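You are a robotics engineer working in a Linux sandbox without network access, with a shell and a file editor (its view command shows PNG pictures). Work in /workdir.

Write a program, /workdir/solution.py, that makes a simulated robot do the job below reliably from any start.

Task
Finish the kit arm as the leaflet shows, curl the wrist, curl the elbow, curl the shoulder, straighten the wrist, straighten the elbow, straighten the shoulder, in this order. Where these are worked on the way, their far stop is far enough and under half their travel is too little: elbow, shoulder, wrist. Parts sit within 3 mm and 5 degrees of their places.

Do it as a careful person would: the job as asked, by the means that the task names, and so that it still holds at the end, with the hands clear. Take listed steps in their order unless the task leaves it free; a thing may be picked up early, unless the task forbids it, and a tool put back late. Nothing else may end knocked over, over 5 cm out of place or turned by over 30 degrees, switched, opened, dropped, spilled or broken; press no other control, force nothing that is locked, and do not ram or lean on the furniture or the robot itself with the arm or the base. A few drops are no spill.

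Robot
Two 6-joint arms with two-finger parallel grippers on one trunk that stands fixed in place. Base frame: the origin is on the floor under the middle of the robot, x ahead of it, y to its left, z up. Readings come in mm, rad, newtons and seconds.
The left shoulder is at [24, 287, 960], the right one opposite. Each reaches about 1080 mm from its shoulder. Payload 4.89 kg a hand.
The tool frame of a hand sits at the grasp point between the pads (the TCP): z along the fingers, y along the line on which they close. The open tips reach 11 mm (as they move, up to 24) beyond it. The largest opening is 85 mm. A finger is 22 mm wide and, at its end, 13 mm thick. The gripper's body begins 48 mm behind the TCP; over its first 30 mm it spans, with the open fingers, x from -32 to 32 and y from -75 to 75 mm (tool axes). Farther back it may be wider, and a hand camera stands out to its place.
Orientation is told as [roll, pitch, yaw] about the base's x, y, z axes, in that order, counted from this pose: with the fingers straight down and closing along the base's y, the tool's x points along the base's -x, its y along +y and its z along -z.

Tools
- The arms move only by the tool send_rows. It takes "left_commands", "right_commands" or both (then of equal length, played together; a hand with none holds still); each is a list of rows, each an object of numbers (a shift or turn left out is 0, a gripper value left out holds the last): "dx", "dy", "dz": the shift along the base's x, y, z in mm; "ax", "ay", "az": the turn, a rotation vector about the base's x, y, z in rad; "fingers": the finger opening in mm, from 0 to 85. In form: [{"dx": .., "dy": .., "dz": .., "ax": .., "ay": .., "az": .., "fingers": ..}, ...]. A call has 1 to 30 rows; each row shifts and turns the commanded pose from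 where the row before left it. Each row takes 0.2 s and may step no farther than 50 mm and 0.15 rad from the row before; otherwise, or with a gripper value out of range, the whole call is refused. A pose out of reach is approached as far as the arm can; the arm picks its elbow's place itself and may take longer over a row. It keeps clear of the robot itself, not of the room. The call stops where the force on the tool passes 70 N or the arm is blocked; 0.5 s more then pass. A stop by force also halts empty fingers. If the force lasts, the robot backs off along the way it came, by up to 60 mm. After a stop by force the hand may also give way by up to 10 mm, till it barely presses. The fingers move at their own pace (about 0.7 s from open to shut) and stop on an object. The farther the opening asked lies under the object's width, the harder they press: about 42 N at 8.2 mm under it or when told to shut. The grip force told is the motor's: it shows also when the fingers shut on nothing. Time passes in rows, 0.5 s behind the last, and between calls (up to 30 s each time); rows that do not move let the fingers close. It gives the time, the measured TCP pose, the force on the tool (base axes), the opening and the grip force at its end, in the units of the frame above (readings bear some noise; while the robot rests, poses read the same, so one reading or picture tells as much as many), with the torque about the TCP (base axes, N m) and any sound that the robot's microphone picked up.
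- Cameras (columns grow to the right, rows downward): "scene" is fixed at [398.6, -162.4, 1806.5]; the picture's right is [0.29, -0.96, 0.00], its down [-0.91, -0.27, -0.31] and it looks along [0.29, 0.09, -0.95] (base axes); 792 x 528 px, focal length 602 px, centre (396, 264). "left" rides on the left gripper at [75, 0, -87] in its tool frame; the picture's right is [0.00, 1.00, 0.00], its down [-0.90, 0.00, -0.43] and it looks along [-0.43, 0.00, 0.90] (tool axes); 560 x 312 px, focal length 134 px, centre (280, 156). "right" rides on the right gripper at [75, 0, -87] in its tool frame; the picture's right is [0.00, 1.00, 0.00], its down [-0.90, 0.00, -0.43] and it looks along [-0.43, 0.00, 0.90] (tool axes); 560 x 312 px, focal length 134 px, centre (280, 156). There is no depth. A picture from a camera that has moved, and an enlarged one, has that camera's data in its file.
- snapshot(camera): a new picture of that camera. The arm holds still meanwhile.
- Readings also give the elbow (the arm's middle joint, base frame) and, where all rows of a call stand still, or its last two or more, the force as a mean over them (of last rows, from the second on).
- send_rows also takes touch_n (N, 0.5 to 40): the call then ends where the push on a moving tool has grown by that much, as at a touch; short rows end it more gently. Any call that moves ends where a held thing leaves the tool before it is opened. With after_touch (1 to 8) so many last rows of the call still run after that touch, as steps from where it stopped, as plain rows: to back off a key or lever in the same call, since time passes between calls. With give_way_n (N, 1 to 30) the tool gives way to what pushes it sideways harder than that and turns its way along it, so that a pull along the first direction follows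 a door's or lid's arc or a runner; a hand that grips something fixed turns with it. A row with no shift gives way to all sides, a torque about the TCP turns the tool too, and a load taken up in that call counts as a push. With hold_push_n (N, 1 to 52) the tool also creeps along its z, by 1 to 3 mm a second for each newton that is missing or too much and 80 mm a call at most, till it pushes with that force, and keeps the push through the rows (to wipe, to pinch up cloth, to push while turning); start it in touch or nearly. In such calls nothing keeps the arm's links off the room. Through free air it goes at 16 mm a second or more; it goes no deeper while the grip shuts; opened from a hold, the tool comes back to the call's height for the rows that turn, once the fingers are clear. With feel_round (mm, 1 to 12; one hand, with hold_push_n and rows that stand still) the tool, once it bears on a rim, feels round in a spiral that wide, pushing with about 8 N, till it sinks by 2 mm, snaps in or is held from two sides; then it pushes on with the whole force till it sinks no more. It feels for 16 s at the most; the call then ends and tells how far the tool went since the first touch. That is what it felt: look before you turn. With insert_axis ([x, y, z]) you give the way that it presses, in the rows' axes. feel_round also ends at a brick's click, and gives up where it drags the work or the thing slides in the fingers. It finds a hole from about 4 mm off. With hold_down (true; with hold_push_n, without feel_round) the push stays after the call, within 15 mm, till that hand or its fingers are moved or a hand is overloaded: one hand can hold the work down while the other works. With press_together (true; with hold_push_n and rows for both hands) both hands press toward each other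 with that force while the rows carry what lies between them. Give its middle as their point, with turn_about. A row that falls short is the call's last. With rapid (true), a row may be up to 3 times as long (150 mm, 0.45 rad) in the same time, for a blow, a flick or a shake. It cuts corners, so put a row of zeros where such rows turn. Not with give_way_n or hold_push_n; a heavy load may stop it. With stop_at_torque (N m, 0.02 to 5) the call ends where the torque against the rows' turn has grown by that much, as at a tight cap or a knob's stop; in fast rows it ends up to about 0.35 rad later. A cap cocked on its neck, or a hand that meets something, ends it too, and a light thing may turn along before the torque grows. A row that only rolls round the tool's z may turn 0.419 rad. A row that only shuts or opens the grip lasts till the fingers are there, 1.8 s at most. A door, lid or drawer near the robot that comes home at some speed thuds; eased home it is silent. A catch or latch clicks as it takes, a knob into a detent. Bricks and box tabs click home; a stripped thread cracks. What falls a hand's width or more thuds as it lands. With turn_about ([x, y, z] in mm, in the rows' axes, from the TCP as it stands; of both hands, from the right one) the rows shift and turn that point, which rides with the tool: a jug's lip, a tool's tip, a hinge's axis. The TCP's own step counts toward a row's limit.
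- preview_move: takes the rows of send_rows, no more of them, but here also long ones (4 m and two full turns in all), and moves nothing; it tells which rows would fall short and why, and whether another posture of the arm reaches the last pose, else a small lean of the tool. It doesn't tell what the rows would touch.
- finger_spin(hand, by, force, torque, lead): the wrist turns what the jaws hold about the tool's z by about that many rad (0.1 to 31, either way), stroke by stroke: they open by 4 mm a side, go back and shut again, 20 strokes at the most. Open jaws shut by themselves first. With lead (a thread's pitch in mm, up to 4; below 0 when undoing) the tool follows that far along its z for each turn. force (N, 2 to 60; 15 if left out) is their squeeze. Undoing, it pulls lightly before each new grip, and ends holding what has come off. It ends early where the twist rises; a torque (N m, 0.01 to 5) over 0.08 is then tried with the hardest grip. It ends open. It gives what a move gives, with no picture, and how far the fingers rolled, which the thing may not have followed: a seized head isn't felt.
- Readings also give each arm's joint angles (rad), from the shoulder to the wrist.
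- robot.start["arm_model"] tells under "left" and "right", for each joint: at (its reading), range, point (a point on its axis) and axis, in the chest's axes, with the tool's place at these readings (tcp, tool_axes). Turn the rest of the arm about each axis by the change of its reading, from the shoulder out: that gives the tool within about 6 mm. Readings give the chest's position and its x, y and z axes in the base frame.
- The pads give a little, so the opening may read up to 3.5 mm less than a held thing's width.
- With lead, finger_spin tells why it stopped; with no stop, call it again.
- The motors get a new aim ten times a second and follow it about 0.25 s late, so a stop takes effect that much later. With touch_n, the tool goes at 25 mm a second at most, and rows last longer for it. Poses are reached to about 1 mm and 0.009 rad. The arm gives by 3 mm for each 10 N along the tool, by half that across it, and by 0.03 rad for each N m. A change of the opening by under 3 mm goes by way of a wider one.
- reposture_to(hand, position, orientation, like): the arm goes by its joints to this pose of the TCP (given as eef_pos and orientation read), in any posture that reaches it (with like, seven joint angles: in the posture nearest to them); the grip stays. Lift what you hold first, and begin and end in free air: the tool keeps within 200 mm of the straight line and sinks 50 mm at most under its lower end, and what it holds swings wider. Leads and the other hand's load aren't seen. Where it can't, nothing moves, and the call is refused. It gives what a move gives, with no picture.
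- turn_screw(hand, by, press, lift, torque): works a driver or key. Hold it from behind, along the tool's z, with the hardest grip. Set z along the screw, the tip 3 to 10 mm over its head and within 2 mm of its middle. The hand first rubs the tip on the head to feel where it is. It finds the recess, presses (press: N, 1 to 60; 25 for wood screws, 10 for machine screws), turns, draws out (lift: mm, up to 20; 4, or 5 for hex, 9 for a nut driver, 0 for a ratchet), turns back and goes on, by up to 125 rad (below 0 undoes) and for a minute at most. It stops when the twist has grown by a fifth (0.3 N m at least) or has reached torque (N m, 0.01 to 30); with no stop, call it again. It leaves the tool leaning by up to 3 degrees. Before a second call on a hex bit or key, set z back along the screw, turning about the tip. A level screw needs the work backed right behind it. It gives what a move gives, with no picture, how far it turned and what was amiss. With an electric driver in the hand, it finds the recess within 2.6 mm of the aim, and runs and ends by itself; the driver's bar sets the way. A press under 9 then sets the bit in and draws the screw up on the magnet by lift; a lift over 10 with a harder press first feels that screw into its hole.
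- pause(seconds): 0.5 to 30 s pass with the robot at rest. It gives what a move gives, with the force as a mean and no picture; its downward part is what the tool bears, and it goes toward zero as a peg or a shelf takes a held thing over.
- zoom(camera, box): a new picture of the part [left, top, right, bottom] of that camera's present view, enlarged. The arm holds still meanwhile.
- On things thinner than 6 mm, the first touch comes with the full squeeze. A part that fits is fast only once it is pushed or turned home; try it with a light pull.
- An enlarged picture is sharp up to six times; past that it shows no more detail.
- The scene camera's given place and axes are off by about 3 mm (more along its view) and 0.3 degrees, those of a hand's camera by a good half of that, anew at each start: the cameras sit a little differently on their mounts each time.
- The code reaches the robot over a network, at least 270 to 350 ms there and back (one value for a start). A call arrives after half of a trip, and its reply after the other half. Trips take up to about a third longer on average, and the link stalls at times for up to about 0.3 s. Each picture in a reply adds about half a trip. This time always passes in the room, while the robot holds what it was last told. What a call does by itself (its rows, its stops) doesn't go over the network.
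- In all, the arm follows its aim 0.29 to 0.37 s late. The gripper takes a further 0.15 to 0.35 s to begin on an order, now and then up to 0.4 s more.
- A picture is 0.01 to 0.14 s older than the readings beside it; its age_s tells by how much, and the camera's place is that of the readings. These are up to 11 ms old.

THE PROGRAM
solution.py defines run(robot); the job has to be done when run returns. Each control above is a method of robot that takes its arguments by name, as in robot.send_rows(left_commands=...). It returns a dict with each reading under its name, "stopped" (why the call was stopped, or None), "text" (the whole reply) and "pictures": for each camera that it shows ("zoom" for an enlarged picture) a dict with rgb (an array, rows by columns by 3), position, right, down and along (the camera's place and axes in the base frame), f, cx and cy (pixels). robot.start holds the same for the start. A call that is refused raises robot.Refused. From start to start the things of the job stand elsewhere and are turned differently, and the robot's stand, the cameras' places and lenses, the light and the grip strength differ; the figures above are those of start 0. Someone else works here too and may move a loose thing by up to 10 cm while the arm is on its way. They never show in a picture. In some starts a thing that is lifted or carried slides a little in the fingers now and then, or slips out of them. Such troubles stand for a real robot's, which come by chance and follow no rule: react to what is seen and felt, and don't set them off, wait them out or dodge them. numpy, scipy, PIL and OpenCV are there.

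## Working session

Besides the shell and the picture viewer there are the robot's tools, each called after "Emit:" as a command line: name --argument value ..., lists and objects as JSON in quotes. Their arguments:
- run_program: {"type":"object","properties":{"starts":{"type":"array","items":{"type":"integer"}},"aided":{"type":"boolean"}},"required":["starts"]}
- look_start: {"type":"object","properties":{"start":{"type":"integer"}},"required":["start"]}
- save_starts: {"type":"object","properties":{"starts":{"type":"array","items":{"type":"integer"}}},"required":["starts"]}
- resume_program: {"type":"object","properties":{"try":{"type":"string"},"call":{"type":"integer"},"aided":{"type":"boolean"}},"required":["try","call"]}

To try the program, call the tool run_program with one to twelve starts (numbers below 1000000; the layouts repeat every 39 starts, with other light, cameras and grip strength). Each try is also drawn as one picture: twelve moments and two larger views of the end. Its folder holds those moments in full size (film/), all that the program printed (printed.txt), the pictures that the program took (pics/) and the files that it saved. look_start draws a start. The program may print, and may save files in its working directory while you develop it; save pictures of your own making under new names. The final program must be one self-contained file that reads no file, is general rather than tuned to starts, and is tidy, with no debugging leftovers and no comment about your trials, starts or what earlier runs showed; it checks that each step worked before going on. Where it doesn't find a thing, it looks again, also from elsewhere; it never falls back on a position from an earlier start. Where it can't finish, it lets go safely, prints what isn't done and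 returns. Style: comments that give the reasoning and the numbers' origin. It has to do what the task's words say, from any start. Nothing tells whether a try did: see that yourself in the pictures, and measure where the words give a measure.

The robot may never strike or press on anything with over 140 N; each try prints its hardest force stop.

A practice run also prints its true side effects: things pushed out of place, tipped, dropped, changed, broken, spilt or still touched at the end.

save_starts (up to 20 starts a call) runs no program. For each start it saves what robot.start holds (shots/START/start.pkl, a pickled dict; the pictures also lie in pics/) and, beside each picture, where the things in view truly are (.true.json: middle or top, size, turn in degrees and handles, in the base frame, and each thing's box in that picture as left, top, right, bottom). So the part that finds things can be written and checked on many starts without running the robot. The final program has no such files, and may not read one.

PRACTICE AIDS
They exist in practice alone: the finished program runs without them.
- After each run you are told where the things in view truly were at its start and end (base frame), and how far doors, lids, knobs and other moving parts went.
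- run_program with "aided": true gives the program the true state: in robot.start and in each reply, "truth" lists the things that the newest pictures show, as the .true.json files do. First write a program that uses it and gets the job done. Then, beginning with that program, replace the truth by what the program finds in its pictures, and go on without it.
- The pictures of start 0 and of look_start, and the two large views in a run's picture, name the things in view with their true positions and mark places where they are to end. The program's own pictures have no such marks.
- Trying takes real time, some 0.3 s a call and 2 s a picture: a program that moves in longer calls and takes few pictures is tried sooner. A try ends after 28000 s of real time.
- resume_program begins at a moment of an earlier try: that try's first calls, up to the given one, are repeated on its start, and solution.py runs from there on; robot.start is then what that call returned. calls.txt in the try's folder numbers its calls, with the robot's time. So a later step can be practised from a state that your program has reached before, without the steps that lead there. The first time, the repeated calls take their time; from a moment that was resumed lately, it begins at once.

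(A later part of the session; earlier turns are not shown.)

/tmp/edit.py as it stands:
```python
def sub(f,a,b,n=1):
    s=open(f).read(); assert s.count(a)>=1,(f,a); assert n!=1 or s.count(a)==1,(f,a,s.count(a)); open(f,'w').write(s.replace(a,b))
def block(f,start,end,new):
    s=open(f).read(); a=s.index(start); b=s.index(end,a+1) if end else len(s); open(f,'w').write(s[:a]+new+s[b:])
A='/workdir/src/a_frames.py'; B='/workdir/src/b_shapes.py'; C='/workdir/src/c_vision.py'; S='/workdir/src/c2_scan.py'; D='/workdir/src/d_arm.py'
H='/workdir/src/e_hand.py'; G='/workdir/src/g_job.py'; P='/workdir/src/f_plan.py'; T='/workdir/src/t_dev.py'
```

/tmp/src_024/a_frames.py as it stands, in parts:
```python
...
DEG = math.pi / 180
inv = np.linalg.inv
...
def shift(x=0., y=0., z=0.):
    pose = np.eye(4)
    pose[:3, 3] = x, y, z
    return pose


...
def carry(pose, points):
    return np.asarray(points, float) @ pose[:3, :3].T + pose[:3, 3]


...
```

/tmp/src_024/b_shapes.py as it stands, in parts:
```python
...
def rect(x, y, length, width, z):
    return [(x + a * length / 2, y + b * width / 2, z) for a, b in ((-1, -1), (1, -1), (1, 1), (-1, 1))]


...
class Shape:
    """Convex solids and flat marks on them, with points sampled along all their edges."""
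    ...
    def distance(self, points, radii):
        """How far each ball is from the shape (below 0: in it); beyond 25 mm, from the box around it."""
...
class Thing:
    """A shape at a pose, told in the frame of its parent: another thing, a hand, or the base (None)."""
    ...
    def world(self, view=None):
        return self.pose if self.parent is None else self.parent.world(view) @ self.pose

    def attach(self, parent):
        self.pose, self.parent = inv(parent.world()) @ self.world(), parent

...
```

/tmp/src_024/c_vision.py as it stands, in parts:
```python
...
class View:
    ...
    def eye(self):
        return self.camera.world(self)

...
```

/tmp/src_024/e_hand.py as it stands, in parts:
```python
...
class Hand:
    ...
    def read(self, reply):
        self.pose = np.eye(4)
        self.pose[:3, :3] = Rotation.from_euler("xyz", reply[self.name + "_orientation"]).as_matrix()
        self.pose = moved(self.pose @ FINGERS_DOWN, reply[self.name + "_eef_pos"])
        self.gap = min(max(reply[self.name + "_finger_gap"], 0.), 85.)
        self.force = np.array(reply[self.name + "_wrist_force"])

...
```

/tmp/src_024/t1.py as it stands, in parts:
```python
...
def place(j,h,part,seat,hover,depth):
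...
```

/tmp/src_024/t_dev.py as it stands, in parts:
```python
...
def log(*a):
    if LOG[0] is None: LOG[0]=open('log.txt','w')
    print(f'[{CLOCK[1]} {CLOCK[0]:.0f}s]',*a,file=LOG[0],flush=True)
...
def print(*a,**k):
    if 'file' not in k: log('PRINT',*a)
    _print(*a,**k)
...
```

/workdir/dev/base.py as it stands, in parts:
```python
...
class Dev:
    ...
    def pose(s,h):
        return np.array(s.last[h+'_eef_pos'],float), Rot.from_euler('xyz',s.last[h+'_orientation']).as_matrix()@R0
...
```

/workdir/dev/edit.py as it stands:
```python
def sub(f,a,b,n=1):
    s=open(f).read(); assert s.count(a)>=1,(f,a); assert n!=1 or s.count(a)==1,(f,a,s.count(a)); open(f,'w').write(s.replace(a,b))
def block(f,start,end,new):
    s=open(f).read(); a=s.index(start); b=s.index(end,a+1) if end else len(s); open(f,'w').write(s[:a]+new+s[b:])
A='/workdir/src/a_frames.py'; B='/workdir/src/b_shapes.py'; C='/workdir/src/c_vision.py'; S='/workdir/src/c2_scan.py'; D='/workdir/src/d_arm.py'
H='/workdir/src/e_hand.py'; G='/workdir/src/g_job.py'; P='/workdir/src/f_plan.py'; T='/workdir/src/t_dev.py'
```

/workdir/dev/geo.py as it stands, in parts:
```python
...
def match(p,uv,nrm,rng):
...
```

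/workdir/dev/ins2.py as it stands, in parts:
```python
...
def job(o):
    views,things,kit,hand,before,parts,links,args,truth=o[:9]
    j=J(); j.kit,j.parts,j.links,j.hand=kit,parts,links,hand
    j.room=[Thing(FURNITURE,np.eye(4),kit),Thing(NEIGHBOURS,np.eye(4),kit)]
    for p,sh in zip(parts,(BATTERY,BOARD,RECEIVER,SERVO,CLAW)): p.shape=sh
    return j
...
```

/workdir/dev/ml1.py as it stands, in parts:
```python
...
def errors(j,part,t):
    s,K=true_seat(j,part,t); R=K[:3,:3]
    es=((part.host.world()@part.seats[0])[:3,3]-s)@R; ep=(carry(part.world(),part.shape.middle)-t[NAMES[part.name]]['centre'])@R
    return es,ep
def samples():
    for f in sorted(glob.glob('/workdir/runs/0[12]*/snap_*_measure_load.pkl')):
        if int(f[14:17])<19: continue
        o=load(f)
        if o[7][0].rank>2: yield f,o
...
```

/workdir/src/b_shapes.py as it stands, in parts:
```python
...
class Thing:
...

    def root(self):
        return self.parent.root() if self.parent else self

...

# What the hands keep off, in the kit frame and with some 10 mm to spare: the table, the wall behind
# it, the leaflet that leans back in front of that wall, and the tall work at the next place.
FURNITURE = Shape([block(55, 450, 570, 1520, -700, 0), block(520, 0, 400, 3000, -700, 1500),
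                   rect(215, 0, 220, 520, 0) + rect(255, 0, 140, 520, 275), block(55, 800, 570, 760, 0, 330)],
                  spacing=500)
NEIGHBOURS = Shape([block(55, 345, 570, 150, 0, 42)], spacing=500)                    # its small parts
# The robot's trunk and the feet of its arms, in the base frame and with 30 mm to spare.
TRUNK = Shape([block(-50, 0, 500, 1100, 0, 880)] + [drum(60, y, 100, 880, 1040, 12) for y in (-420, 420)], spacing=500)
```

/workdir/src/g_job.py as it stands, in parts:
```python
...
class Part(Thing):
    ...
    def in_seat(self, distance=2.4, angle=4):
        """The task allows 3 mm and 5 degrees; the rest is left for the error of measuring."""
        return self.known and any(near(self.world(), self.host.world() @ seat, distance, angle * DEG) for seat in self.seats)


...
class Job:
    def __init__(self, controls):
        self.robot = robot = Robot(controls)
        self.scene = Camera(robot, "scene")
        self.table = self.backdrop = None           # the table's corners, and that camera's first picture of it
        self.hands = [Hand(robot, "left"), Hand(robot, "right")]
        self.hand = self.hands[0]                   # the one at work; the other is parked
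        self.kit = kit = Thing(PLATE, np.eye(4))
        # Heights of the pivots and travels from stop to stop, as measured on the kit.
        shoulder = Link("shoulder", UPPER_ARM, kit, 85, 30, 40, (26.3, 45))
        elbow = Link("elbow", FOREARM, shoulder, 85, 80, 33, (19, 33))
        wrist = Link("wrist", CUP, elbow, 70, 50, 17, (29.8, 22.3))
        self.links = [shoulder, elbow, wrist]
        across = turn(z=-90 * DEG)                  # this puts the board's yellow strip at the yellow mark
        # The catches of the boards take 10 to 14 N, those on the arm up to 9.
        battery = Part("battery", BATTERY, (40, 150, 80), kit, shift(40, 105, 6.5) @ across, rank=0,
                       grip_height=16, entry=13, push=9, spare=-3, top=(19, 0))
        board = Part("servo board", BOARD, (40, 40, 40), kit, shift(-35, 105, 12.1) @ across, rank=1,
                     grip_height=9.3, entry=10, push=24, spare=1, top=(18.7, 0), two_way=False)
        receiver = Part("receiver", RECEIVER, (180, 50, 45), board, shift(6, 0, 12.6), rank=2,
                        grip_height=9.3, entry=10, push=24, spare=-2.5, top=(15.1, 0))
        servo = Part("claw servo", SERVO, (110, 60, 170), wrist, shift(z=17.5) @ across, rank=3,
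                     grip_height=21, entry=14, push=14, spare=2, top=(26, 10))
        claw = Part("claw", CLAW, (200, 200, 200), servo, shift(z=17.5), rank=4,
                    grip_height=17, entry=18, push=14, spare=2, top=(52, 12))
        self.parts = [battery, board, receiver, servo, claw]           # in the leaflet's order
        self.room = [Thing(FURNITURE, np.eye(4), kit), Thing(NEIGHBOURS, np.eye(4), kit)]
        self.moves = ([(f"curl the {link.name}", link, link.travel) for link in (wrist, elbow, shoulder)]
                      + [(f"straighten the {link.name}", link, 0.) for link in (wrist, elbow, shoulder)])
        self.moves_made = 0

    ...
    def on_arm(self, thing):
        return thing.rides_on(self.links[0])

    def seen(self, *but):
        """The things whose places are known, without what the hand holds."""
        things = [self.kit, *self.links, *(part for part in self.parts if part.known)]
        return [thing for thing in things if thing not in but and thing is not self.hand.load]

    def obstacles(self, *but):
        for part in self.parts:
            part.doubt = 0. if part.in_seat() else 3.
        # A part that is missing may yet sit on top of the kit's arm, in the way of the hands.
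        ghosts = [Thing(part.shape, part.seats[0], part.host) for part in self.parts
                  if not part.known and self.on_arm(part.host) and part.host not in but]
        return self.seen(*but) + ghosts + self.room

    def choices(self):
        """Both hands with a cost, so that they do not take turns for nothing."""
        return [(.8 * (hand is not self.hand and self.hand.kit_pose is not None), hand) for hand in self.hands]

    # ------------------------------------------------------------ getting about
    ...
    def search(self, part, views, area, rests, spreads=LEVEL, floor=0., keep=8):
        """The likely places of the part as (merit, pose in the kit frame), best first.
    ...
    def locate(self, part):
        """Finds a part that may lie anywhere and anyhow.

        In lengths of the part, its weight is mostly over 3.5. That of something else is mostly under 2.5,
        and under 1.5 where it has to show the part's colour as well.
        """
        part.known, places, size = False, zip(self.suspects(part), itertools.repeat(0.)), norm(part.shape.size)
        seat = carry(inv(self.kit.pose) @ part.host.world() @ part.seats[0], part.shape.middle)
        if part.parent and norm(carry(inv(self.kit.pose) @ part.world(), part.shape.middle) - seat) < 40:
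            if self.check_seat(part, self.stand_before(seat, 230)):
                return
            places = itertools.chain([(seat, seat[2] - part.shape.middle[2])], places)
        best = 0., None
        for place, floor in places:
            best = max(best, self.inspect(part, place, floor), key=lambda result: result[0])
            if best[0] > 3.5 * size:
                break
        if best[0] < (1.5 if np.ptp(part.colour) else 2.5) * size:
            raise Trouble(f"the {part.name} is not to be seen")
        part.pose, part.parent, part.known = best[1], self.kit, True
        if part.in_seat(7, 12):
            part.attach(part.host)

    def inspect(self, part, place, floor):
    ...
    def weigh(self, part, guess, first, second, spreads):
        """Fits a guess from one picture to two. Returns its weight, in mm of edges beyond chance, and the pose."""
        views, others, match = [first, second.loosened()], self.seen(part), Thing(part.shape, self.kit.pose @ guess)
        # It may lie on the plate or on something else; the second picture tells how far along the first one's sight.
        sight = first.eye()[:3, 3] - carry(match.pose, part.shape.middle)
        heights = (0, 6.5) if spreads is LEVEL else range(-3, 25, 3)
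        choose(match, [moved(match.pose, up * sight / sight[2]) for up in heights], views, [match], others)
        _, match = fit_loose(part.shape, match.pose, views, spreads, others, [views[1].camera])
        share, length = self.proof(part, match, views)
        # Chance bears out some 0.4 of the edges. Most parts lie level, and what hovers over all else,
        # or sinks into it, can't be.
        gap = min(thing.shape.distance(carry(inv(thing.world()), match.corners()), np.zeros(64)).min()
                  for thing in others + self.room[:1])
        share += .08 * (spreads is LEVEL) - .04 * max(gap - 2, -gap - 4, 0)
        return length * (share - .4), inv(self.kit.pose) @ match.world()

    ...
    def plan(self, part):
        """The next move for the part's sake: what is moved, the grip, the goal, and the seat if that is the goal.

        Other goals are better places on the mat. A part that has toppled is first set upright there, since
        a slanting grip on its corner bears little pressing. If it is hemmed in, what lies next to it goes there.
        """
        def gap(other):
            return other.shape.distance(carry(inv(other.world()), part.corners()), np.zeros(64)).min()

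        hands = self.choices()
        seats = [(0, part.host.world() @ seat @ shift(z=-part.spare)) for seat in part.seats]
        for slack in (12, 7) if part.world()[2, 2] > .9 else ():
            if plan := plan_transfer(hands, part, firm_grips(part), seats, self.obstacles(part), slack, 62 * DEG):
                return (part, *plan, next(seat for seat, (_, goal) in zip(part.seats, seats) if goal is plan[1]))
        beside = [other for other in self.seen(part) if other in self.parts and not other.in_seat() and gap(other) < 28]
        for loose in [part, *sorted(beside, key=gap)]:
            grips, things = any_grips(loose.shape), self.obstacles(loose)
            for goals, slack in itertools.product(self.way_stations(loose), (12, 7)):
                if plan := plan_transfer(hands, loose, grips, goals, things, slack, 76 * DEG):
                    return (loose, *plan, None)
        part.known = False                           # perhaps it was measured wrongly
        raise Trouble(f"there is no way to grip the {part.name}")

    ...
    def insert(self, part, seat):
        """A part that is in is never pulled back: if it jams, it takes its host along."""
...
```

```bash
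cd /workdir; export OMP_NUM_THREADS=1 OPENBLAS_NUM_THREADS=1; cat > dev/ml2.py <<'E'
import sys; A=sys.argv[1:]; sys.argv=['x','none']
exec(open('/workdir/dev/ml1.py').read())
rows=[]
for f,o in samples():
    part=o[7][0]
    if part.rank!=int(A[0]) or o[8]['wrist']['now']>2: continue
    j=job(o); es,ep=errors(j,part,o[8]); K=j.kit.pose; tx=(inv(K)@j.hand.pose)[:3,0]
    n=int(f[-20:-17]); L=open(f[:-26]+'/log.txt').read().split('\n')
    i=[k for k,l in enumerate(L) if l.startswith(f'[{n} ') and 'measure_load' in l][0]
    seat=(part.host.world()@part.seats[0])[:3,3]; off=(j.hand.pose@part.pose)[:3,3]-j.hand.pose[:3,3]
    S=[]; k=i+1
    while '    . ' in L[k]:
        q=re.search(r'\. [lr] (\d+) .*?\[([^\]]*)\] F \[([^\]]*)\] T \[([^\]]*)\](.*)',L[k]); p,F,T=[np.array(eval(q[a])) for a in (2,3,4)]
        S.append(((p+off-seat)@K[:3,:3],F@K[:3,:3],T@K[:3,:3],'snap' in q[5])); k+=1
    if 'lower_in' not in L[k]: continue
    free=[s for s in S if s[0][2]>7.4]; c=[s for s in S if s[0][2]>3.5 and s[1][2]>3]
    hi=max(c,key=lambda s:s[1][2]) if c else None
    rel=ep-es
    rows.append(((free[-1][0]-rel)[1],f[14:-17],j.hand.name[0],tx.round(1)[:2],'rel',rel[:2].round(1),'believed',free[-1][0][:2].round(1),'end',S[-1][0][:2].round(1),[round(l.angle/DEG,1) for l in j.links],'' if hi is None else f'F {hi[1].round(0)} T {hi[2].round(2)[:2]}','' if 'True' in L[k] else 'MISS'))
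for r in sorted(rows,key=lambda r:r[0]): print(f'{r[0]:.1f}',*r[1:])
E
python dev/ml2.py 4
```

```text
-2.9 022_start172/snap_290 r [-0. -1.] rel [-0.   1.3] believed [-1.  -1.6] end [ 0.3 -0.3] [-0.0, 0.1, 0.2] F [-0.  1.  3.] T [0.08 0.01] 
-2.5 022_start167/snap_289 r [ 0. -1.] rel [0.8 1.9] believed [ 0.4 -0.6] end [-0.2 -0.9] [-0.1, 0.4, 0.5] F [-0.  1.  5.] T [0.04 0.01] 
-2.0 021_start130/snap_177 l [-0. -1.] rel [-0.6  1.1] believed [-1.  -0.9] end [ 0.2 -0.6] [-0.4, 0.2, 0.3]  
-1.9 021_start121/snap_260 r [-0. -1.] rel [0.5 0.6] believed [-0.3 -1.3] end [ 0.2 -1.6] [-0.5, 1.2, 0.3]  
-1.9 019_start45/snap_515 r [ 0. -1.] rel [-0.1  0.9] believed [-0.2 -1. ] end [ 0.1 -0.9] [-0.1, 0.2, 0.4]  
-1.7 022_start170/snap_190 l [-0.  1.] rel [0.4 1.8] believed [0.7 0. ] end [0.4 0.5] [0.9, -0.5, -0.5]  
-1.0 019_start41/snap_369 l [0. 1.] rel [-0.   0.2] believed [ 1.1 -0.7] end [-0.2 -0. ] [0.2, -0.0, 0.5]  
-1.0 022_start156/snap_407 r [ 0. -1.] rel [0.2 0.8] believed [-0.1 -0.2] end [-0.1 -0.4] [-0.3, 0.9, -0.1]  
-0.8 021_start118/snap_336 l [-0.  1.] rel [-0.9  0. ] believed [ 0.4 -0.8] end [-0.5 -0.6] [-0.2, 0.4, 1.0]  
-0.7 023_start196/snap_237 l [0. 1.] rel [-0.3 -0.7] believed [-0.8 -1.4] end [-0.3 -0.6] [-0.1, 0.1, 1.5]  
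-0.7 023_start195/snap_190 r [-0. -1.] rel [-0.3  0.7] believed [-0.4  0. ] end [-0.3 -0.3] [-0.0, -0.0, 0.2]  
-0.7 021_start122/snap_292 l [-0.  1.] rel [ 0.3 -0.3] believed [-0.1 -1. ] end [ 0.  -0.8] [-0.1, 0.2, 1.0]  
-0.6 023_start202/snap_283 l [-0.  1.] rel [-0.4 -0.3] believed [-0.2 -0.9] end [ 0.1 -0.8] [-0.3, 0.0, 0.7]  
-0.4 023_start213/snap_310 l [0. 1.] rel [-0.2  0.5] believed [0.2 0.1] end [ 0.2 -0.2] [-0.1, 0.1, 0.3]  
-0.2 023_start204/snap_177 r [ 0. -1.] rel [0.2 1.6] believed [-1.2  1.4] end [0.5 1.9] [0.0, -0.2, -0.9]  
-0.2 021_start125/snap_542 l [-0.  1.] rel [ 0.1 -0.2] believed [-0.1 -0.5] end [ 0.7 -0.7] [-0.2, -0.3, 1.3]  
-0.2 024_start21/snap_139 l [-0.  1.] rel [-0.1 -0.7] believed [ 0.7 -0.8] end [ 0.1 -0.5] [0.1, 0.2, 1.5]  
0.1 019_start47/snap_218 l [0. 1.] rel [-0.5 -0.6] believed [-0.1 -0.5] end [-0.1 -0.5] [-0.1, 0.1, -0.5]  
0.3 024_start24/snap_118 l [0. 1.] rel [-0.2 -1.1] believed [ 0.5 -0.7] end [-0.2 -0.9] [0.1, 0.1, -0.2]  
0.3 024_start22/snap_115 l [0. 1.] rel [ 0.1 -0.1] believed [0.9 0.2] end [-0.3 -0.7] [-0.5, 0.4, 0.7]  
0.4 022_start163/snap_122 l [-0. -1.] rel [-0.1  0.6] believed [0.2 0.9] end [0.5 0.2] [0.5, -0.1, 0.2]  
0.5 020_start80/snap_137 l [-0.  1.] rel [ 0.3 -1.1] believed [-1.9 -0.6] end [-0.2  0.4] [0.1, 0.0, 0.3]  
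0.5 021_start134/snap_318 r [-0.  1.] rel [ 0.5 -0.8] believed [-0.8 -0.2] end [ 0.5 -0.7] [-0.3, 0.6, 0.3]  
0.6 019_start50/snap_356 r [0. 1.] rel [-0.3 -0.3] believed [0.5 0.3] end [ 0.  -0.4] [-0.3, 0.1, 0.2] F [-1. -2.  6.] T [-0.04  0.04] 
0.7 019_start55/snap_217 l [-0.9  0. ] rel [ 0.9 -0.4] believed [-0.1  0.4] end [ 0.1 -0.3] [-0.1, 0.4, -0.1]  
0.9 020_start52/snap_529 l [0. 1.] rel [-0.7 -1.3] believed [ 0.4 -0.4] end [-0.6 -1.4] [-0.6, 0.4, 0.1] F [-1. -0.  5.] T [-0.02  0.08] 
1.0 024_start20/snap_143 l [-0.  1.] rel [-0.5 -0.8] believed [0.5 0.2] end [ 0.2 -0.2] [0.3, -0.3, -0.9]  
1.2 024_start23/snap_147 l [-0.  1.] rel [-0.2 -1. ] believed [0.6 0.1] end [ 0.2 -0.4] [-0.1, 0.1, 1.1]  
1.2 020_start86/snap_346 l [-0.  1.] rel [-0.3 -0.3] believed [-0.2  0.9] end [ 0.3 -0.4] [-0.4, 1.0, -2.0]  
1.3 022_start168/snap_268 r [0. 1.] rel [ 0.3 -1.2] believed [-1.  0.] end [ 0.1 -0.9] [-0.6, 0.9, -1.0]  
1.3 021_start136/snap_259 r [-0.  1.] rel [ 0.  -1.4] believed [ 0.5 -0.1] end [ 0.  -0.2] [-0.4, 0.9, -1.2]  
1.5 024_start26/snap_172 l [0. 1.] rel [ 0.7 -1. ] believed [0.4 0.5] end [ 0.  -0.3] [0.2, -0.0, 0.6]  
1.6 021_start126/snap_339 r [0. 1.] rel [-0.  -1.2] believed [-1.   0.4] end [ 0.4 -0.3] [-0.5, 0.5, 0.0] F [ 1. -1.  5.] T [-0.03 -0.06] 
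1.7 020_start95/snap_420 r [-0.  1.] rel [-0.4 -0.9] believed [0.7 0.8] end [ 0.2 -0.6] [-0.3, 0.1, -0.1] F [-0. -2.  5.] T [-0.07  0.  ] 
1.8 021_start123/snap_203 r [-0.  1.] rel [-0.1 -0.8] believed [-0.9  1. ] end [0.4 0. ] [-0.2, 0.7, -0.4]  
1.8 023_start201/snap_210 r [0. 1.] rel [ 0.3 -1.4] believed [-0.3  0.5] end [ 0.5 -0.3] [-0.3, 0.8, -1.3] F [ 1. -0.  4.] T [-0.08 -0.02] 
2.0 024_start28/snap_126 l [0. 1.] rel [ 0.1 -1.8] believed [0.5 0.2] end [ 0.3 -0. ] [0.1, -1.0, -0.5] F [-2. -4. 16.] T [-0.28  0.16] MISS
2.1 020_start90/snap_187 r [-0.  1.] rel [ 0.2 -1.2] believed [0.3 0.8] end [ 0.6 -0.5] [-0.1, -0.1, -0.2] F [ 0. -1.  6.] T [-0.11  0.02] 
2.1 020_start81/snap_306 l [-0.  1.] rel [-0.8 -1.6] believed [-0.   0.5] end [-0.  -1.2] [-0.3, -0.5, 0.3] F [-0. -2.  5.] T [-0.11  0.01] 
2.3 020_start44/snap_118 l [-0.  1.] rel [ 0.2 -1.4] believed [1.2 0.9] end [-0.  -0.5] [-0.3, 0.4, -1.2] F [-1. -1.  5.] T [-0.05 -0.01] 
2.3 023_start208/snap_207 l [0. 1.] rel [-0.1 -1.6] believed [-0.3  0.7] end [-0.2 -0.6] [-0.2, 0.1, -0.8] F [ 1. -1.  5.] T [-0.12 -0.02] 
2.6 020_start53/snap_363 l [-0.  1.] rel [-0.3 -1.5] believed [-0.4  1.1] end [ 0.1 -0.7] [-0.2, -0.8, 0.8] F [ 0. -0.  3.] T [-0.04  0.01] 
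2.8 024_start27/snap_129 l [0. 1.] rel [ 0. -2.] believed [0.7 0.8] end [ 0.5 -0.9] [0.0, 0.4, -1.0] F [ 0. -3.  6.] T [-0.15 -0.01] 
2.8 022_start159/snap_161 l [0. 1.] rel [-1.  -1.5] believed [0.8 1.3] end [ 0.4 -0.5] [0.1, 0.4, -0.9] F [-1. -3.  7.] T [-0.14  0.06] 
2.9 024_start25/snap_126 l [0. 1.] rel [-0.9 -2.1] believed [0.1 0.8] end [-0.2 -0.2] [-0.4, 0.2, -0.9]  
2.9 020_start85/snap_190 l [-0.  1.] rel [-0.  -1.7] believed [-0.2  1.2] end [ 0.3 -0.9] [-0.3, 0.5, -1.3] F [-1. -1.  5.] T [-0.02  0.01] 
3.2 023_start203/snap_167 l [0. 1.] rel [-0.1 -2.1] believed [-0.7  1.1] end [-0.1 -0.5] [-0.0, -0.9, 0.4] F [-0. -2.  7.] T [-0.08 -0.03] 
3.5 019_start48/snap_750 l [0. 1.] rel [ 0.1 -2. ] believed [0.  1.5] end [0.2 0.3] [0.4, -1.2, 0.2] F [-2. -1.  4.] T [-0.09  0.02] 
5.4 020_start95/snap_226 r [0. 1.] rel [ 0.1 -3.2] believed [0.1 2.2] end [0.4 1.1] [-0.3, -0.5, -2.3] F [-2. -4. 16.] T [-0.23 -0.02] MISS
```

```bash
cd /workdir; grep -n 'room\b\|FURNITURE\|NEIGHBOURS' src/[a-g]*.py dev/sim.py dev/mc.py | cut -c1-170; cat src/f_plan.py
```

```text
src/b_shapes.py:124:        self.doubt = 0.                              # mm of room that the fingers leave it beyond the usual
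src/b_shapes.py:180:FURNITURE = Shape([block(55, 450, 570, 1520, -700, 0), block(520, 0, 400, 3000, -700, 1500),
src/b_shapes.py:183:NEIGHBOURS = Shape([block(55, 345, 570, 150, 0, 42)], spacing=500)                    # its small parts
src/d_arm.py:49:def joint_room(joints):
src/f_plan.py:22:    able = joint_room(joints) > 0
src/f_plan.py:66:    def room(poses):
src/f_plan.py:75:        return room(poses) > need.clip(None, TRAVEL_ROOM)
src/f_plan.py:81:    tightest = room([start, goal]).clip(-8) - 1
src/f_plan.py:151:    close_by = [thing for thing in things if thing.shape is not NEIGHBOURS]
src/f_plan.py:156:        room = np.min([joint_room(posture(hand.side, moved(tools, [0, 0, up]))[0]) for up in (0, 30)], 0)
src/f_plan.py:160:        able = (tilts < steepest) & (abs(tools[:, 2, 1]) < .45) & (room > 0) & (failures < 2)
src/f_plan.py:164:        return np.where(able, tilts + 4 * (.3 - room).clip(0), np.inf)
src/f_plan.py:197:            room = joint_room(posture(hand.side, tool)[0])[0]
src/f_plan.py:198:            options.append((cost + abs(tilt) / 25 + 5 * max(.3 - room, 0), Grip(hand, pose, gap, 30)))
src/f_plan.py:226:            least = np.min([least[going], joint_room(last), gaps[going] / 12], 0)    # 0.3 rad are worth 3.6 mm
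src/f_plan.py:228:            for back, room in (0, 2), (STAND_OFF, 8), (15, 2), (35, 2):
src/f_plan.py:229:                free[free] = clearance(hand, tool[free] @ shift(z=-back), width + 16, things) > room
src/f_plan.py:255:    usable &= joint_room(posture(hand.side, poses)[0]) > .05
src/g_job.py:106:        self.room = [Thing(FURNITURE, np.eye(4), kit), Thing(NEIGHBOURS, np.eye(4), kit)]
src/g_job.py:131:        return self.seen(*but) + ghosts + self.room
src/g_job.py:350:                  for thing in others + self.room[:1])
dev/sim.py:17:        s.start=start; s.r=dict(start); s.t=0; s.calls=0; s.job=None; s.minroom=9
dev/sim.py:30:        if joint_room(qs).min()<-.05: print('  !! joint limit',[f.name for f in __import__('traceback').extract_stack()][-7:-1],joint_room(qs).round(2),join


# ---------------------------------------------------------------- planning

Grip = namedtuple("Grip", "hand pose width opening")     # pose: of the tool, in the gripped thing's frame
TRAVEL_ROOM = 12.      # mm kept on the way; the arm strays by up to 5 and cuts corners
FINGER_ROOM = .6       # mm kept by the fingers at a grip, where the hand is placed to 0.4
CRUISE = 62.           # mm over the table: above the tallest loose part, wherever it may have been pushed
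OVERSHOOT = 4 * DEG    # pads and arm give by some 3 degrees, so the hand aims this far past a joint's stop
STAND_OFF = 55.        # mm from which a grip is approached and to which the hand withdraws
BACK = shift(z=-STAND_OFF)


def clearance(hand, poses, gap, things, load=None):
    """The least distance (mm) of hand, load and arm from the things and from the robot, at each pose.

    The other arm is taken to be parked. A pose out of reach gives -99.
    """
    poses = np.reshape(poses, (-1, 4, 4))
    joints, arm = posture(hand.side, poses)
    least = np.full(len(poses), -99.)
    able = joint_room(joints) > 0
    if not able.any():
        return least
    poses, arm = poses[able], arm[able]
    balls = hand_balls(gap)
    if load is not None:
        balls = np.vstack([balls, np.c_[load, np.zeros(len(load))]])
    body = balls[:, 3] > 0
    tool = balls[:, :3] @ poses[:, :3, :3].transpose(0, 2, 1) + poses[:, None, :3, 3]
    # Beyond the fingers' ends the model is rougher and errors are larger: 3 mm more, 8 for the arm.
    centres = np.concatenate([tool, arm[:, 4:]], 1)
    radii = np.broadcast_to(np.r_[balls[:, 3] + 3 * body, ARM_RADII[4:] + 8], centres.shape[:2])
    gaps = [thing.shape.distance(carry(inv(thing.world()), centres), radii).min(1) - thing.doubt for thing in things]
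    gaps.append(TRUNK.distance(centres, radii).min(1))

    def apart(a, a_radii, b, b_radii):
        return (norm(a[:, :, None] - b[:, None], axis=3) - a_radii[:, None] - b_radii).min((1, 2))

    other = np.concatenate([posture(-hand.side, hand.other_park)[1], [carry(hand.other_park, [[0, 0, -60]])]], 1)
    outer = np.r_[body, np.ones(len(ARM_RADII) - 4, bool)]
    gaps.append(apart(centres[:, outer], radii[0, outer], other, np.r_[ARM_RADII, 110]))
    gaps.append(apart(tool[:, body], balls[body, 3], arm[:, :13], ARM_RADII[:13] - 15))
    least[able] = np.min(gaps, 0)
    return least


def sweep(hand, a, b, stride):
    """A straight way from a to b. The tool rolls the long way round if joint 6 would pass its end."""
    poses = line(a, b, stride)
    end = np.unwrap(posture(hand.side, [a, *poses])[0][:, 5])[-1]
    if abs(end) < math.pi:
        return poses
    roll = step_between(a, b)[1] @ b[:3, 2] - hand.side * math.copysign(2 * math.pi, end)
    unrolled = b @ turn(z=-roll)
    poses = line(a, unrolled, stride, fewest=math.ceil((norm(step_between(a, unrolled)[1]) + abs(roll)) / .13))
    return [pose @ turn(z=roll * (k + 1) / len(poses)) for k, pose in enumerate(poses)]


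def route(hand, start, goal, gaps, things, load=None):
    """The corners of a short clear way, or None.

    Ways grow from both ends through poses strewn over the straight line, the least detour first.
    A short way is also a low one, so what slips out of the fingers does not fall far.
    """
    def room(poses):
        return np.min([clearance(hand, poses, gap, things, load) for gap in gaps], 0)

    def apart(poses, other):
        return norm(np.array(poses)[..., :3, 3] - other[:3, 3], axis=-1)

    def fits(poses):
        # An end may be closer to something than a way should be; the way then draws off from it.
        need = np.minimum(*(least + apart(poses, end) / 10 for end, least in zip((start, goal), tightest)))
        return room(poses) > need.clip(None, TRAVEL_ROOM)

    def clear(a, b):
        poses = sweep(hand, a, b, 12)
        return fits(poses[len(poses) // 2 % 5::5]).all() and fits(poses).all()

    tightest = room([start, goal]).clip(-8) - 1
    if clear(start, goal):
        return [start, goal]
    dice, straight = np.random.default_rng(0), [start, *sweep(hand, start, goal, 12)]
    spots = []
    for size in np.geomspace(20, 260, 250):
        pose = straight[round((len(straight) - 1) * min(max(dice.uniform(-.4, 1.4), 0), 1))]
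        x, y, z = dice.normal(0, .8 * size, 3)
        spots.append(moved(pose @ turn(*dice.normal(0, size / 1500, 3)), [x, y, abs(z)]))
    trees = [[start]], [[goal]]
    for spot in sorted(itertools.compress(spots, fits(spots)), key=lambda spot: apart([start, goal], spot).sum()):
        halves = []
        for tree in trees:
            closest = np.argsort(apart([way[-1] for way in tree], spot))[:2]
            halves.append(next((tree[k] + [spot] for k in sorted({0, *closest}) if clear(tree[k][-1], spot)), None))
            if halves[-1]:
                tree.append(halves[-1])
        if all(halves):
            way = halves[0] + halves[1][-2::-1]
            for k in range(len(way) - 2, 0, -1):     # corners that are not needed go
                if clear(way[k - 1], way[k + 1]):
                    del way[k]
            return way
    return None


def grips_at(points, closing, width, depths):
    """Grips (width, costs, poses of the tool) that close along an axis (0, 1, 2) of a part, at any tilt about it.

    Each takes one of the points (cost, place) between the pads, one of the depths inside their rim.
    A tilted pad gets a better hold on a flat part with its corner, so it may also be set aside.
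    """
    across = (turn(z=math.pi / 2), np.eye(4), turn(x=math.pi / 2))[closing]
    holds = [(5 / depth + .4 * (aside != 0), across @ turn(y=tilt * DEG) @ FINGERS_DOWN
              @ shift(aside, 0, depth - tip_reach(width)) @ turn(z=flip))
             for tilt, depth, flip in itertools.product(range(-180, 180, 10), depths, (0, math.pi))
             for aside in ((0, 11 - depth, depth - 11) if depth < 11 and tilt % 90 else (0,))]
    grips = [(cost + more, moved(pose, point)) for cost, point in points for more, pose in holds]
    return width, *map(np.array, zip(*grips))


@functools.cache
def firm_grips(part):
    """The grips with which a part can be pressed home: across it, or else lengthwise."""
    return [grips_at([(cost, (0, 0, part.grip_height))], closing, part.shape.size[closing], (12, 9, 7, 5, 4))
            for closing, cost in ((1, 0), (0, .6))]


@functools.cache
def any_grips(shape):
    """The grips with which a part can be moved: on any two opposite faces, also toward their rims."""
    corners, grips = np.vstack(shape.solids), []
    for closing, width in enumerate(shape.size):
        faces = [corners[abs(corners[:, closing] - end[closing]) < 1] for end in (shape.low, shape.high)]
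        if all(map(len, faces)):                     # pins are no face
            low, high = np.max([face.min(0) for face in faces], 0), np.min([face.max(0) for face in faces], 0)
            reach = np.minimum((high - low) / 2, 4 + (high - low) / 4)      # but not too far from the weight
            offsets = itertools.product(*((0, size, -size) if size > 3 else (0,) for size in reach))
            points = [(norm(offset) / 12 + width / 60, (low + high) / 2 + offset) for offset in offsets]
            grips.append(grips_at(points, closing, width, (9, 4)))
    return grips


def plan_transfer(hands, part, grips, goals, things, slack, steepest):
    """The best of the grips that takes the part to one of the goals (cost, pose), with that goal; or None.

    hands holds (cost, hand). The fingers open by slack mm more than the part's width.
    """
    here, options = part.world(), []
    # Only the fingers may reach in among the neighbours' parts, whose places are not measured.
    close_by = [thing for thing in things if thing.shape is not NEIGHBOURS]

    def strain(hand, tools, gaps):
        """A cost for each pose's tilt and for joints near their ends; inf where the hand can't be."""
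        tilts = np.arccos(-tools[:, 2, 2].clip(-1, 1))
        room = np.min([joint_room(posture(hand.side, moved(tools, [0, 0, up]))[0]) for up in (0, 30)], 0)
        failures = sum((tools[:, :3, 2] @ other[:3, 2] > .95) & (norm(tools[:, :3, 3] - other[:3, 3], axis=1) < 15)
                       for other in part.barred)
        # The pads have to close about level, or one of them would meet the table first.
        able = (tilts < steepest) & (abs(tools[:, 2, 1]) < .45) & (room > 0) & (failures < 2)
        for gap in gaps:
            able[able] = clearance(hand, tools[able], gap, close_by) > FINGER_ROOM
        able[able] = clearance(hand, tools[able] @ BACK, gaps[1], things) > 0
        return np.where(able, tilts + 4 * (.3 - room).clip(0), np.inf)

    for (hand_cost, hand), (width, costs, poses) in itertools.product(hands, grips):
        gaps = width, min(width + slack, 85)
        costs = costs + hand_cost + strain(hand, here @ poses, gaps)
        costs, poses = costs[costs < np.inf], poses[costs < np.inf]
        for goal_cost, goal in goals:
            options += [(cost, Grip(hand, pose, *gaps), goal) for cost, pose
                        in zip(costs + goal_cost + strain(hand, goal @ poses, gaps), poses) if cost < np.inf]

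    def can_leave(grip, place):
        pose = place @ grip.pose
        return all(clearance(grip.hand, line(pose, end, 8), gap, close_by).min() > FINGER_ROOM
                   for gap, end in ((grip.opening, pose @ BACK), (grip.width, part.over(place) @ grip.pose)))

    options = (option[1:] for option in sorted(options, key=lambda option: option[0])[:1500])
    options = ((grip, goal) for grip, goal in options if can_leave(grip, here) and can_leave(grip, goal))
    for grip, goal in itertools.islice(options, 12):
        ends = part.over(here) @ grip.pose, part.over(goal) @ grip.pose
        if route(grip.hand, *ends, [grip.width], things, carry(inv(grip.pose), part.shape.box)):
            return grip, goal
    return None


def plan_push(hands, part, things):
    """The best way to set the finger tips on top of a part, one toward each of its ends; or None."""
    (height, gap), options = part.top, []
    for (cost, hand), side, tilt in itertools.product(hands, (-1, 1), range(-40, 41, 10)):
        # Tilted tips bear with their round corners: 5 mm in radius, and 6 mm off the tool's axis.
        pose = (shift(z=height + 5) @ turn(z=side * math.pi / 2) @ turn(y=tilt * DEG) @ FINGERS_DOWN
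                @ shift(6 * np.sign(tilt), 0, 5 - tip_reach(gap)))
        tool = part.world() @ pose
        if clearance(hand, [tool, *line(tool, tool @ BACK, 8)], 30, things).min() > 2:
            room = joint_room(posture(hand.side, tool)[0])[0]
            options.append((cost + abs(tilt) / 25 + 5 * max(.3 - room, 0), Grip(hand, pose, gap, 30)))
    return min(options, key=lambda option: option[0])[1] if options else None


def plan_bend(hands, link, goal, things):
    """The best grip for turning a link toward the goal angle, with the angle that it gets to; or None.

    Pads on the link's front and back steer its angle best. Pads on its sides let it swivel by a few
    degrees, but that grip can come from above where the other would bring the wrist down to the table.
    """
    start = link.angle
    angles = np.linspace(start, goal, math.ceil(abs(goal - start) / (7 * DEG)) + 1)
    others = [thing for thing in things if thing is not link]
    options = []
    for (hand_cost, hand), axis, hold in itertools.product(hands, (0, 1), (10, 2)):
        width = link.widths[axis]
        poses = np.array([shift(z=link.grip_height) @ turn(z=axis * math.pi / 2) @ turn(y=tilt * DEG) @ FINGERS_DOWN
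                          @ shift(z=hold - tip_reach(width)) @ turn(z=flip)
                          for tilt in range(-170, 181, 10) for flip in (0, math.pi)])
        least, last = np.full(len(poses), .3), None
        for angle in angles:
            link.angle = angle
            tool = link.world() @ poses
            joints, gaps = posture(hand.side, tool)[0], clearance(hand, tool, width, others)
            going = gaps > 1.5
            if last is not None:
                going &= abs(joints - last).max(1) < .6      # no joint has to jump or swing wide
            poses, tool, last = poses[going], tool[going], joints[going]
            least = np.min([least[going], joint_room(last), gaps[going] / 12], 0)    # 0.3 rad are worth 3.6 mm
            free = np.ones(len(poses), bool)                 # whether the open hand can come and go here
            for back, room in (0, 2), (STAND_OFF, 8), (15, 2), (35, 2):
                free[free] = clearance(hand, tool[free] @ shift(z=-back), width + 16, things) > room
            if angle == goal:
                link.angle = goal + math.copysign(OVERSHOOT, goal - start)
                free[free] = clearance(hand, link.world() @ poses[free], width, others) > -2
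            if angle == start:
                poses, last, least = poses[free], last[free], least[free]
            else:
                left = abs(goal - angle) / abs(goal - start)
                options += [(hand_cost + axis + 1 / hold + 2 * (left > 0) + 4 * left - 4 * least[n],
                             Grip(hand, poses[n], width, width + 16), angle) for n in np.flatnonzero(free)]
    link.angle = start
    return min(options, key=lambda option: option[0])[1:] if options else None


def vantage(hand, point, distance, heading, lean, things, away):
    """A clear pose from which the hand's camera sees the point about so, as (cost, pose); or None.

    heading is the way the camera faces; with no lean the fingers point straight down. The point
    lies 17 degrees off the tool's axis, where the open fingers hide nothing of what is around it.
    The camera has to get at least away mm from where it is.
    """
    sight = hand.camera.pose[:3, 3] + distance * np.array([-math.sin(17 * DEG), 0, math.cos(17 * DEG)])
    changes = np.array(list(itertools.product(np.arange(-9, 9) * 20 * DEG, np.arange(-2, 4) * 12 * DEG, (0, 70, 140))))
    poses = np.array([shift(*point) @ turn(z=heading + more) @ turn(y=-lean - tilt) @ FINGERS_DOWN @ shift(*-sight)
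                      @ shift(z=-back) for more, tilt, back in changes])
    usable = clearance(hand, poses, 85, things) > TRAVEL_ROOM + 3
    usable &= joint_room(posture(hand.side, poses)[0]) > .05
    usable &= norm((poses @ hand.camera.pose - hand.camera.world())[:, :3, 3], axis=1) >= away
    return min(zip(abs(changes[usable]) @ [1, 2, 1 / 90], poses[usable]), key=lambda option: option[0], default=None)
```

```bash
cd /workdir; cat > /tmp/e1.py <<'E'
import sys; sys.path.insert(0,'/workdir/dev')
from edit import *
sub(B,'''# What the hands keep off, in the kit frame and with some 10 mm to spare: the table, the wall behind
# it, the leaflet that leans back in front of that wall, and the tall work at the next place.
FURNITURE = Shape([block(55, 450, 570, 1520, -700, 0), block(520, 0, 400, 3000, -700, 1500),
                   rect(215, 0, 220, 520, 0) + rect(255, 0, 140, 520, 275), block(55, 800, 570, 760, 0, 330)],
                  spacing=500)
NEIGHBOURS = Shape([block(55, 345, 570, 150, 0, 42)], spacing=500)                    # its small parts
''','''# What the hands keep off, in the kit frame and with some 10 mm to spare: the table, the wall behind
# it and the tall work at the next place; that place's small parts; the leaflet, which leans back.
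FURNITURE = Shape([block(55, 450, 570, 1520, -700, 0), block(520, 0, 400, 3000, -700, 1500),
                   block(55, 800, 570, 760, 0, 330)], spacing=500)
NEIGHBOURS = Shape([block(55, 345, 570, 150, 0, 42)], spacing=500)
LEAFLET = Shape([rect(215, 0, 220, 520, 0) + rect(255, 0, 140, 520, 275)], spacing=500)
''')
sub(G,'''        self.room = [Thing(FURNITURE, np.eye(4), kit), Thing(NEIGHBOURS, np.eye(4), kit)]
''','')
sub(G,'''                  if not part.known and self.on_arm(part.host) and part.host not in but]
        return self.seen(*but) + ghosts + self.room
''','''                  if not part.known and self.on_arm(part.host) and part.host not in but]
        # The leaflet's foot may stand up to 35 mm further off, and does so where a part has rolled that far.
        corners = np.vstack([carry(inv(self.kit.pose), thing.corners()) for thing in self.seen()])
        leaflet = Thing(LEAFLET, shift(np.clip(corners[:, 0].max() - LEAFLET.low[0], 0, 35)), self.kit)
        room = [Thing(shape, np.eye(4), self.kit) for shape in (FURNITURE, NEIGHBOURS)]
        return self.seen(*but) + ghosts + room + [leaflet]
''')
sub(G,'''        gap = min(thing.shape.distance(carry(inv(thing.world()), match.corners()), np.zeros(64)).min()
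                  for thing in others + self.room[:1])
''','''        gap = min(carry(inv(self.kit.pose), match.corners())[:, 2].min(), *map(match.gap_to, others))
''')
sub(B,'''    def root(self):''','''    def gap_to(self, other):
        return other.shape.distance(carry(inv(other.world()), self.corners()), np.zeros(len(self.shape.box))).min()

    def root(self):''')
sub(G,'''        def gap(other):
            return other.shape.distance(carry(inv(other.world()), part.corners()), np.zeros(64)).min()

''','')
sub(G,'''        beside = [other for other in self.seen(part) if other in self.parts and not other.in_seat() and gap(other) < 28]
        for loose in [part, *sorted(beside, key=gap)]:
''','''        others = [other for other in self.seen(part) if other in self.parts and not other.in_seat()]
        for loose in [part, *(other for other in sorted(others, key=part.gap_to) if part.gap_to(other) < 28)]:
''')
E
python /tmp/e1.py; grep -n 'self.room' src/*.py; cat dev/snap.py; ls runs/024_start28/snap* | tail -12
```

```text
import pickle,sys,glob,time,warnings
warnings.simplefilter('ignore')
sys.path.insert(0,'/workdir/dev')
from data import source
from view import mont
exec(source('a_frames','b_shapes','c_vision','c2_scan','d_arm','e_hand','f_plan','g_job'))
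class Un(pickle.Unpickler):
    def persistent_load(s,k):
        return None if k in('robot','list','lens','smooth') else globals()[k]
def load(f):
    o=Un(open(f,'rb')).load()
    for v in o[0]: v.smooth=cv2.GaussianBlur(255*(v.rgb.astype(np.float32)/255)**.8,(0,0),.7)
    return o
def fmt(T): return ' '.join(f'{v:.1f}' for v in T[:3,3])+' | '+' '.join(f'{v:.2f}' for v in Rotation.from_matrix(T[:3,:3]).as_rotvec(degrees=True))
def overlay(view,things,tag='',w=840):
    im=(255*(view.rgb/255.)**.7).astype(np.uint8); k=w/im.shape[1]; im=cv2.resize(im,None,fx=k,fy=k,interpolation=cv2.INTER_CUBIC)
    for t in things:
        e=Edges(t,view,list(things),.4)
        if not e.count: continue
        for q,o,wt in zip(view.project(e.points)[0],e.offsets,e.trust):
            x,y=(q*k).astype(int); im[y:y+2,x:x+2]=(0,255,0) if abs(o)<max(1,.3*e.scale) and wt>.2 else (255,0,0) if wt>.2 else (0,0,255)
    cv2.putText(im,tag,(5,20),0,.6,(255,255,0),2)
    return im
import json,os
def old_load(f):
    """snapshots whose views were not stored"""
    d=os.path.dirname(f); n=int(os.path.basename(f).split('_')[1])
    views,things,kit,hand=Un(open(f,'rb')).load()
    zs=[int(l.split()[0]) for l in open(d+'/calls.txt') if 'zoom' in l]; fs=sorted(glob.glob(d+'/pics/*zoom.png'))
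    sel=[p for z,p in zip(zs,fs) if z<=n][-len(views):]; out=[]; p0=hand.pose
    for p in sel:
        j=json.load(open(p[:-3]+'json')); j['rgb']=cv2.imread(p)[...,::-1].copy()
        hand.pose=Camera.told_place(j)@inv(hand.camera.told); out.append(View(j,hand.camera))
    hand.pose=p0
    return out,things,kit,hand
runs/024_start28/snap_615_check_seat.pkl
runs/024_start28/snap_619_inspect.pkl
runs/024_start28/snap_634_changed_areas.pkl
runs/024_start28/snap_638_inspect.pkl
runs/024_start28/snap_642_inspect.pkl
runs/024_start28/snap_646_inspect.pkl
runs/024_start28/snap_655_inspect.pkl
runs/024_start28/snap_659_inspect.pkl
runs/024_start28/snap_676_inspect.pkl
runs/024_start28/snap_693_inspect.pkl
runs/024_start28/snap_697_inspect.pkl
runs/024_start28/snap_714_inspect.pkl
```

```bash
cd /workdir; cat > /tmp/e2.py <<'E'
import sys; sys.path.insert(0,'/workdir/dev')
from edit import *
block(G,'''        # The leaflet's foot may stand up''','''    def choices(self):''','''        return self.seen(*but) + ghosts + self.room

''')
sub(G,'''        self.moves = ([''','''        self.room = [Thing(shape, np.eye(4), kit) for shape in (FURNITURE, NEIGHBOURS, LEAFLET)]
        self.moves = ([''')
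sub(G,'''        if part.in_seat(7, 12):
            part.attach(part.host)
''','''        leaflet = self.room[-1].pose                 # it stands up to 35 mm further off, and surely behind the part
        leaflet[0, 3] = np.clip(carry(part.pose, part.shape.box)[:, 0].max() - LEAFLET.low[0], leaflet[0, 3], 35)
        if part.in_seat(7, 12):
            part.attach(part.host)
''')
E
python /tmp/e2.py; sed -n '/def obstacles/,/def park_both/p' src/g_job.py; sed -i 's/j.room=\[Thing(FURNITURE,np.eye(4),kit),Thing(NEIGHBOURS,np.eye(4),kit)\]/j.room=[Thing(s,np.eye(4),kit) for s in (FURNITURE,NEIGHBOURS,LEAFLET)]/' dev/ins2.py; dev/lg.sh 024_start28 | grep 'inspect claw' | head -8; cat dev/mc.py | head -50
```

```text
    def obstacles(self, *but):
        for part in self.parts:
            part.doubt = 0. if part.in_seat() else 3.
        # A part that is missing may yet sit on top of the kit's arm, in the way of the hands.
        ghosts = [Thing(part.shape, part.seats[0], part.host) for part in self.parts
                  if not part.known and self.on_arm(part.host) and part.host not in but]
        return self.seen(*but) + ghosts + self.room

    def choices(self):
        """Both hands with a cost, so that they do not take turns for nothing."""
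        return [(.8 * (hand is not self.hand and self.hand.kit_pose is not None), hand) for hand in self.hands]

    # ------------------------------------------------------------ getting about

    def park_both(self):
[184 356s] inspect claw ->  w 0.3 err [-189.1   -9.5  288.3] yaw -5.6 tilt 14/90 share 0.40 ov37-38 cpu 28
[203 414s] inspect claw ->  w -6.5 err [ 0.8 -0.2  0.1] yaw -84.0 tilt 90/90 share 0.22 ov45-46 cpu 30
[207 452s] inspect claw ->  w 0.2 err [-271.4  -64.1   -0.3] yaw 87.6 tilt 90/90 share 0.21 ov47-48 cpu 24
[211 483s] inspect claw ->  w 0.8 err [-297.3  -99.3   14.3] yaw -4.4 tilt 167/90 share 0.23 ov49-50 cpu 23
[220 527s] inspect claw ->  w 0.9 err [-308.   -43.5   13.1] yaw -5.3 tilt 169/90 share 0.29 ov51-52 cpu 22
[224 558s] inspect claw ->  w -1.4 err [-283.1  -55.9    2.6] yaw -83.4 tilt 71/90 share 0.23 ov53-54 cpu 24
[254 660s] inspect claw ->  w -0.5 err [-279.9  -54.4   -0.3] yaw 86.9 tilt 90/90 share 0.20 ov55-56 cpu 23
[258 690s] inspect claw ->  w -0.3 err [-3.900e+02 -1.659e+02 -2.000e-01] yaw -89.4 tilt 90/90 share 0.17 ov57-58 cpu 23
import sys
ARGS=sys.argv[1:]; __name__='x'
exec(open('/workdir/dev/sim.py').read())
rng=np.random.default_rng(int(ARGS[0])); N=int(ARGS[1]); ONLY=eval(ARGS[2]) if len(ARGS)>2 else None
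ATT={'up':np.eye(4),'down':turn(x=math.pi),'side':turn(x=math.pi/2),'end':turn(y=math.pi/2)}
CASES={0:['up','down','down'],1:['up','down','down'],2:['down','side','down'],3:['side','side','end'],4:['side','side','end','up']}
for n in range(N):
    k=int(rng.integers(20)); i=int(rng.integers(5)); att=rng.choice(CASES[i])
    st,t=load(k); rb=Fake(st); JOB=j=SJob(rb); rb.job=j; j.truth=t; j.log=[]; j.width=0
    j.find_kit(); j.take_stock()
    for h in j.hands: h.kit_pose=j.kit.pose
    for p in j.parts[:i]: p.pose,p.parent=p.seats[0],p.host
    j.robot.catches=max(0,i-1); p=j.parts[i]; a=p.pose[:2,3]; b=(inv(j.kit.pose)@p.host.world()@p.seats[0])[:2,3]
    while True:
        xy=a+(b-a)*rng.uniform()+rng.normal(0,10 if i<3 else 70,2); z=6.5*(abs(xy[0])<75 and -65<xy[1]<155)
        p.pose=shift(*xy,z)@turn(z=rng.uniform(0,6.3))@lying(p.shape,ATT[att])
        c=p.corners()+[0,0,.3]
        if -205<xy[0]<130 and xy[1]<265 and all(o.shape.distance(carry(inv(o.world()),c),np.zeros(64)).min()>0 for o in j.seen(p)): break
    if ONLY and n not in ONLY: continue
    t0=time.time(); res=[]; p0=p.pose; yaw=round(math.degrees(math.atan2(p.pose[1,0],p.pose[0,0])))
    for step in range(5):
        try: p,g,goal,seat=Job.plan(j,j.parts[i])
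        except Trouble: res.append('NONE'); pickle.dump((k,i,p.pose),open(f'/tmp/none_{ARGS[0]}_{n}.pkl','wb')); break
        tl=[round(math.degrees(math.acos(np.clip(-(T@g.pose)[2,2],-1,1)))) for T in (p.world(),goal)]
        lean=round(math.degrees(math.acos(np.clip(goal[2,2],-1,1))))
        res.append(f"{"" if p is j.parts[i] else p.name}{g.hand.name[0]}{g.width:.0f}{tl}>{'SEAT' if seat is not None else lean}".replace(' ',''))
        if seat is not None: break
        p.pose=inv(j.kit.pose)@goal; j.hand=g.hand
        if lean<85:
            ax=np.cross(p.pose[:3,2],[0,0,1]); R=turn(*ax/(norm(ax)+1e-9)*lean*DEG)@p.pose
            p.pose=shift(*carry(p.pose,p.shape.middle)[:2])@turn(z=math.atan2(R[1,0],R[0,0]))
    print(n,f'L{k}',p.name,att,xy.round(),z,yaw,'=>',' '.join(res),f'{time.time()-t0:.0f}s',flush=True)
```

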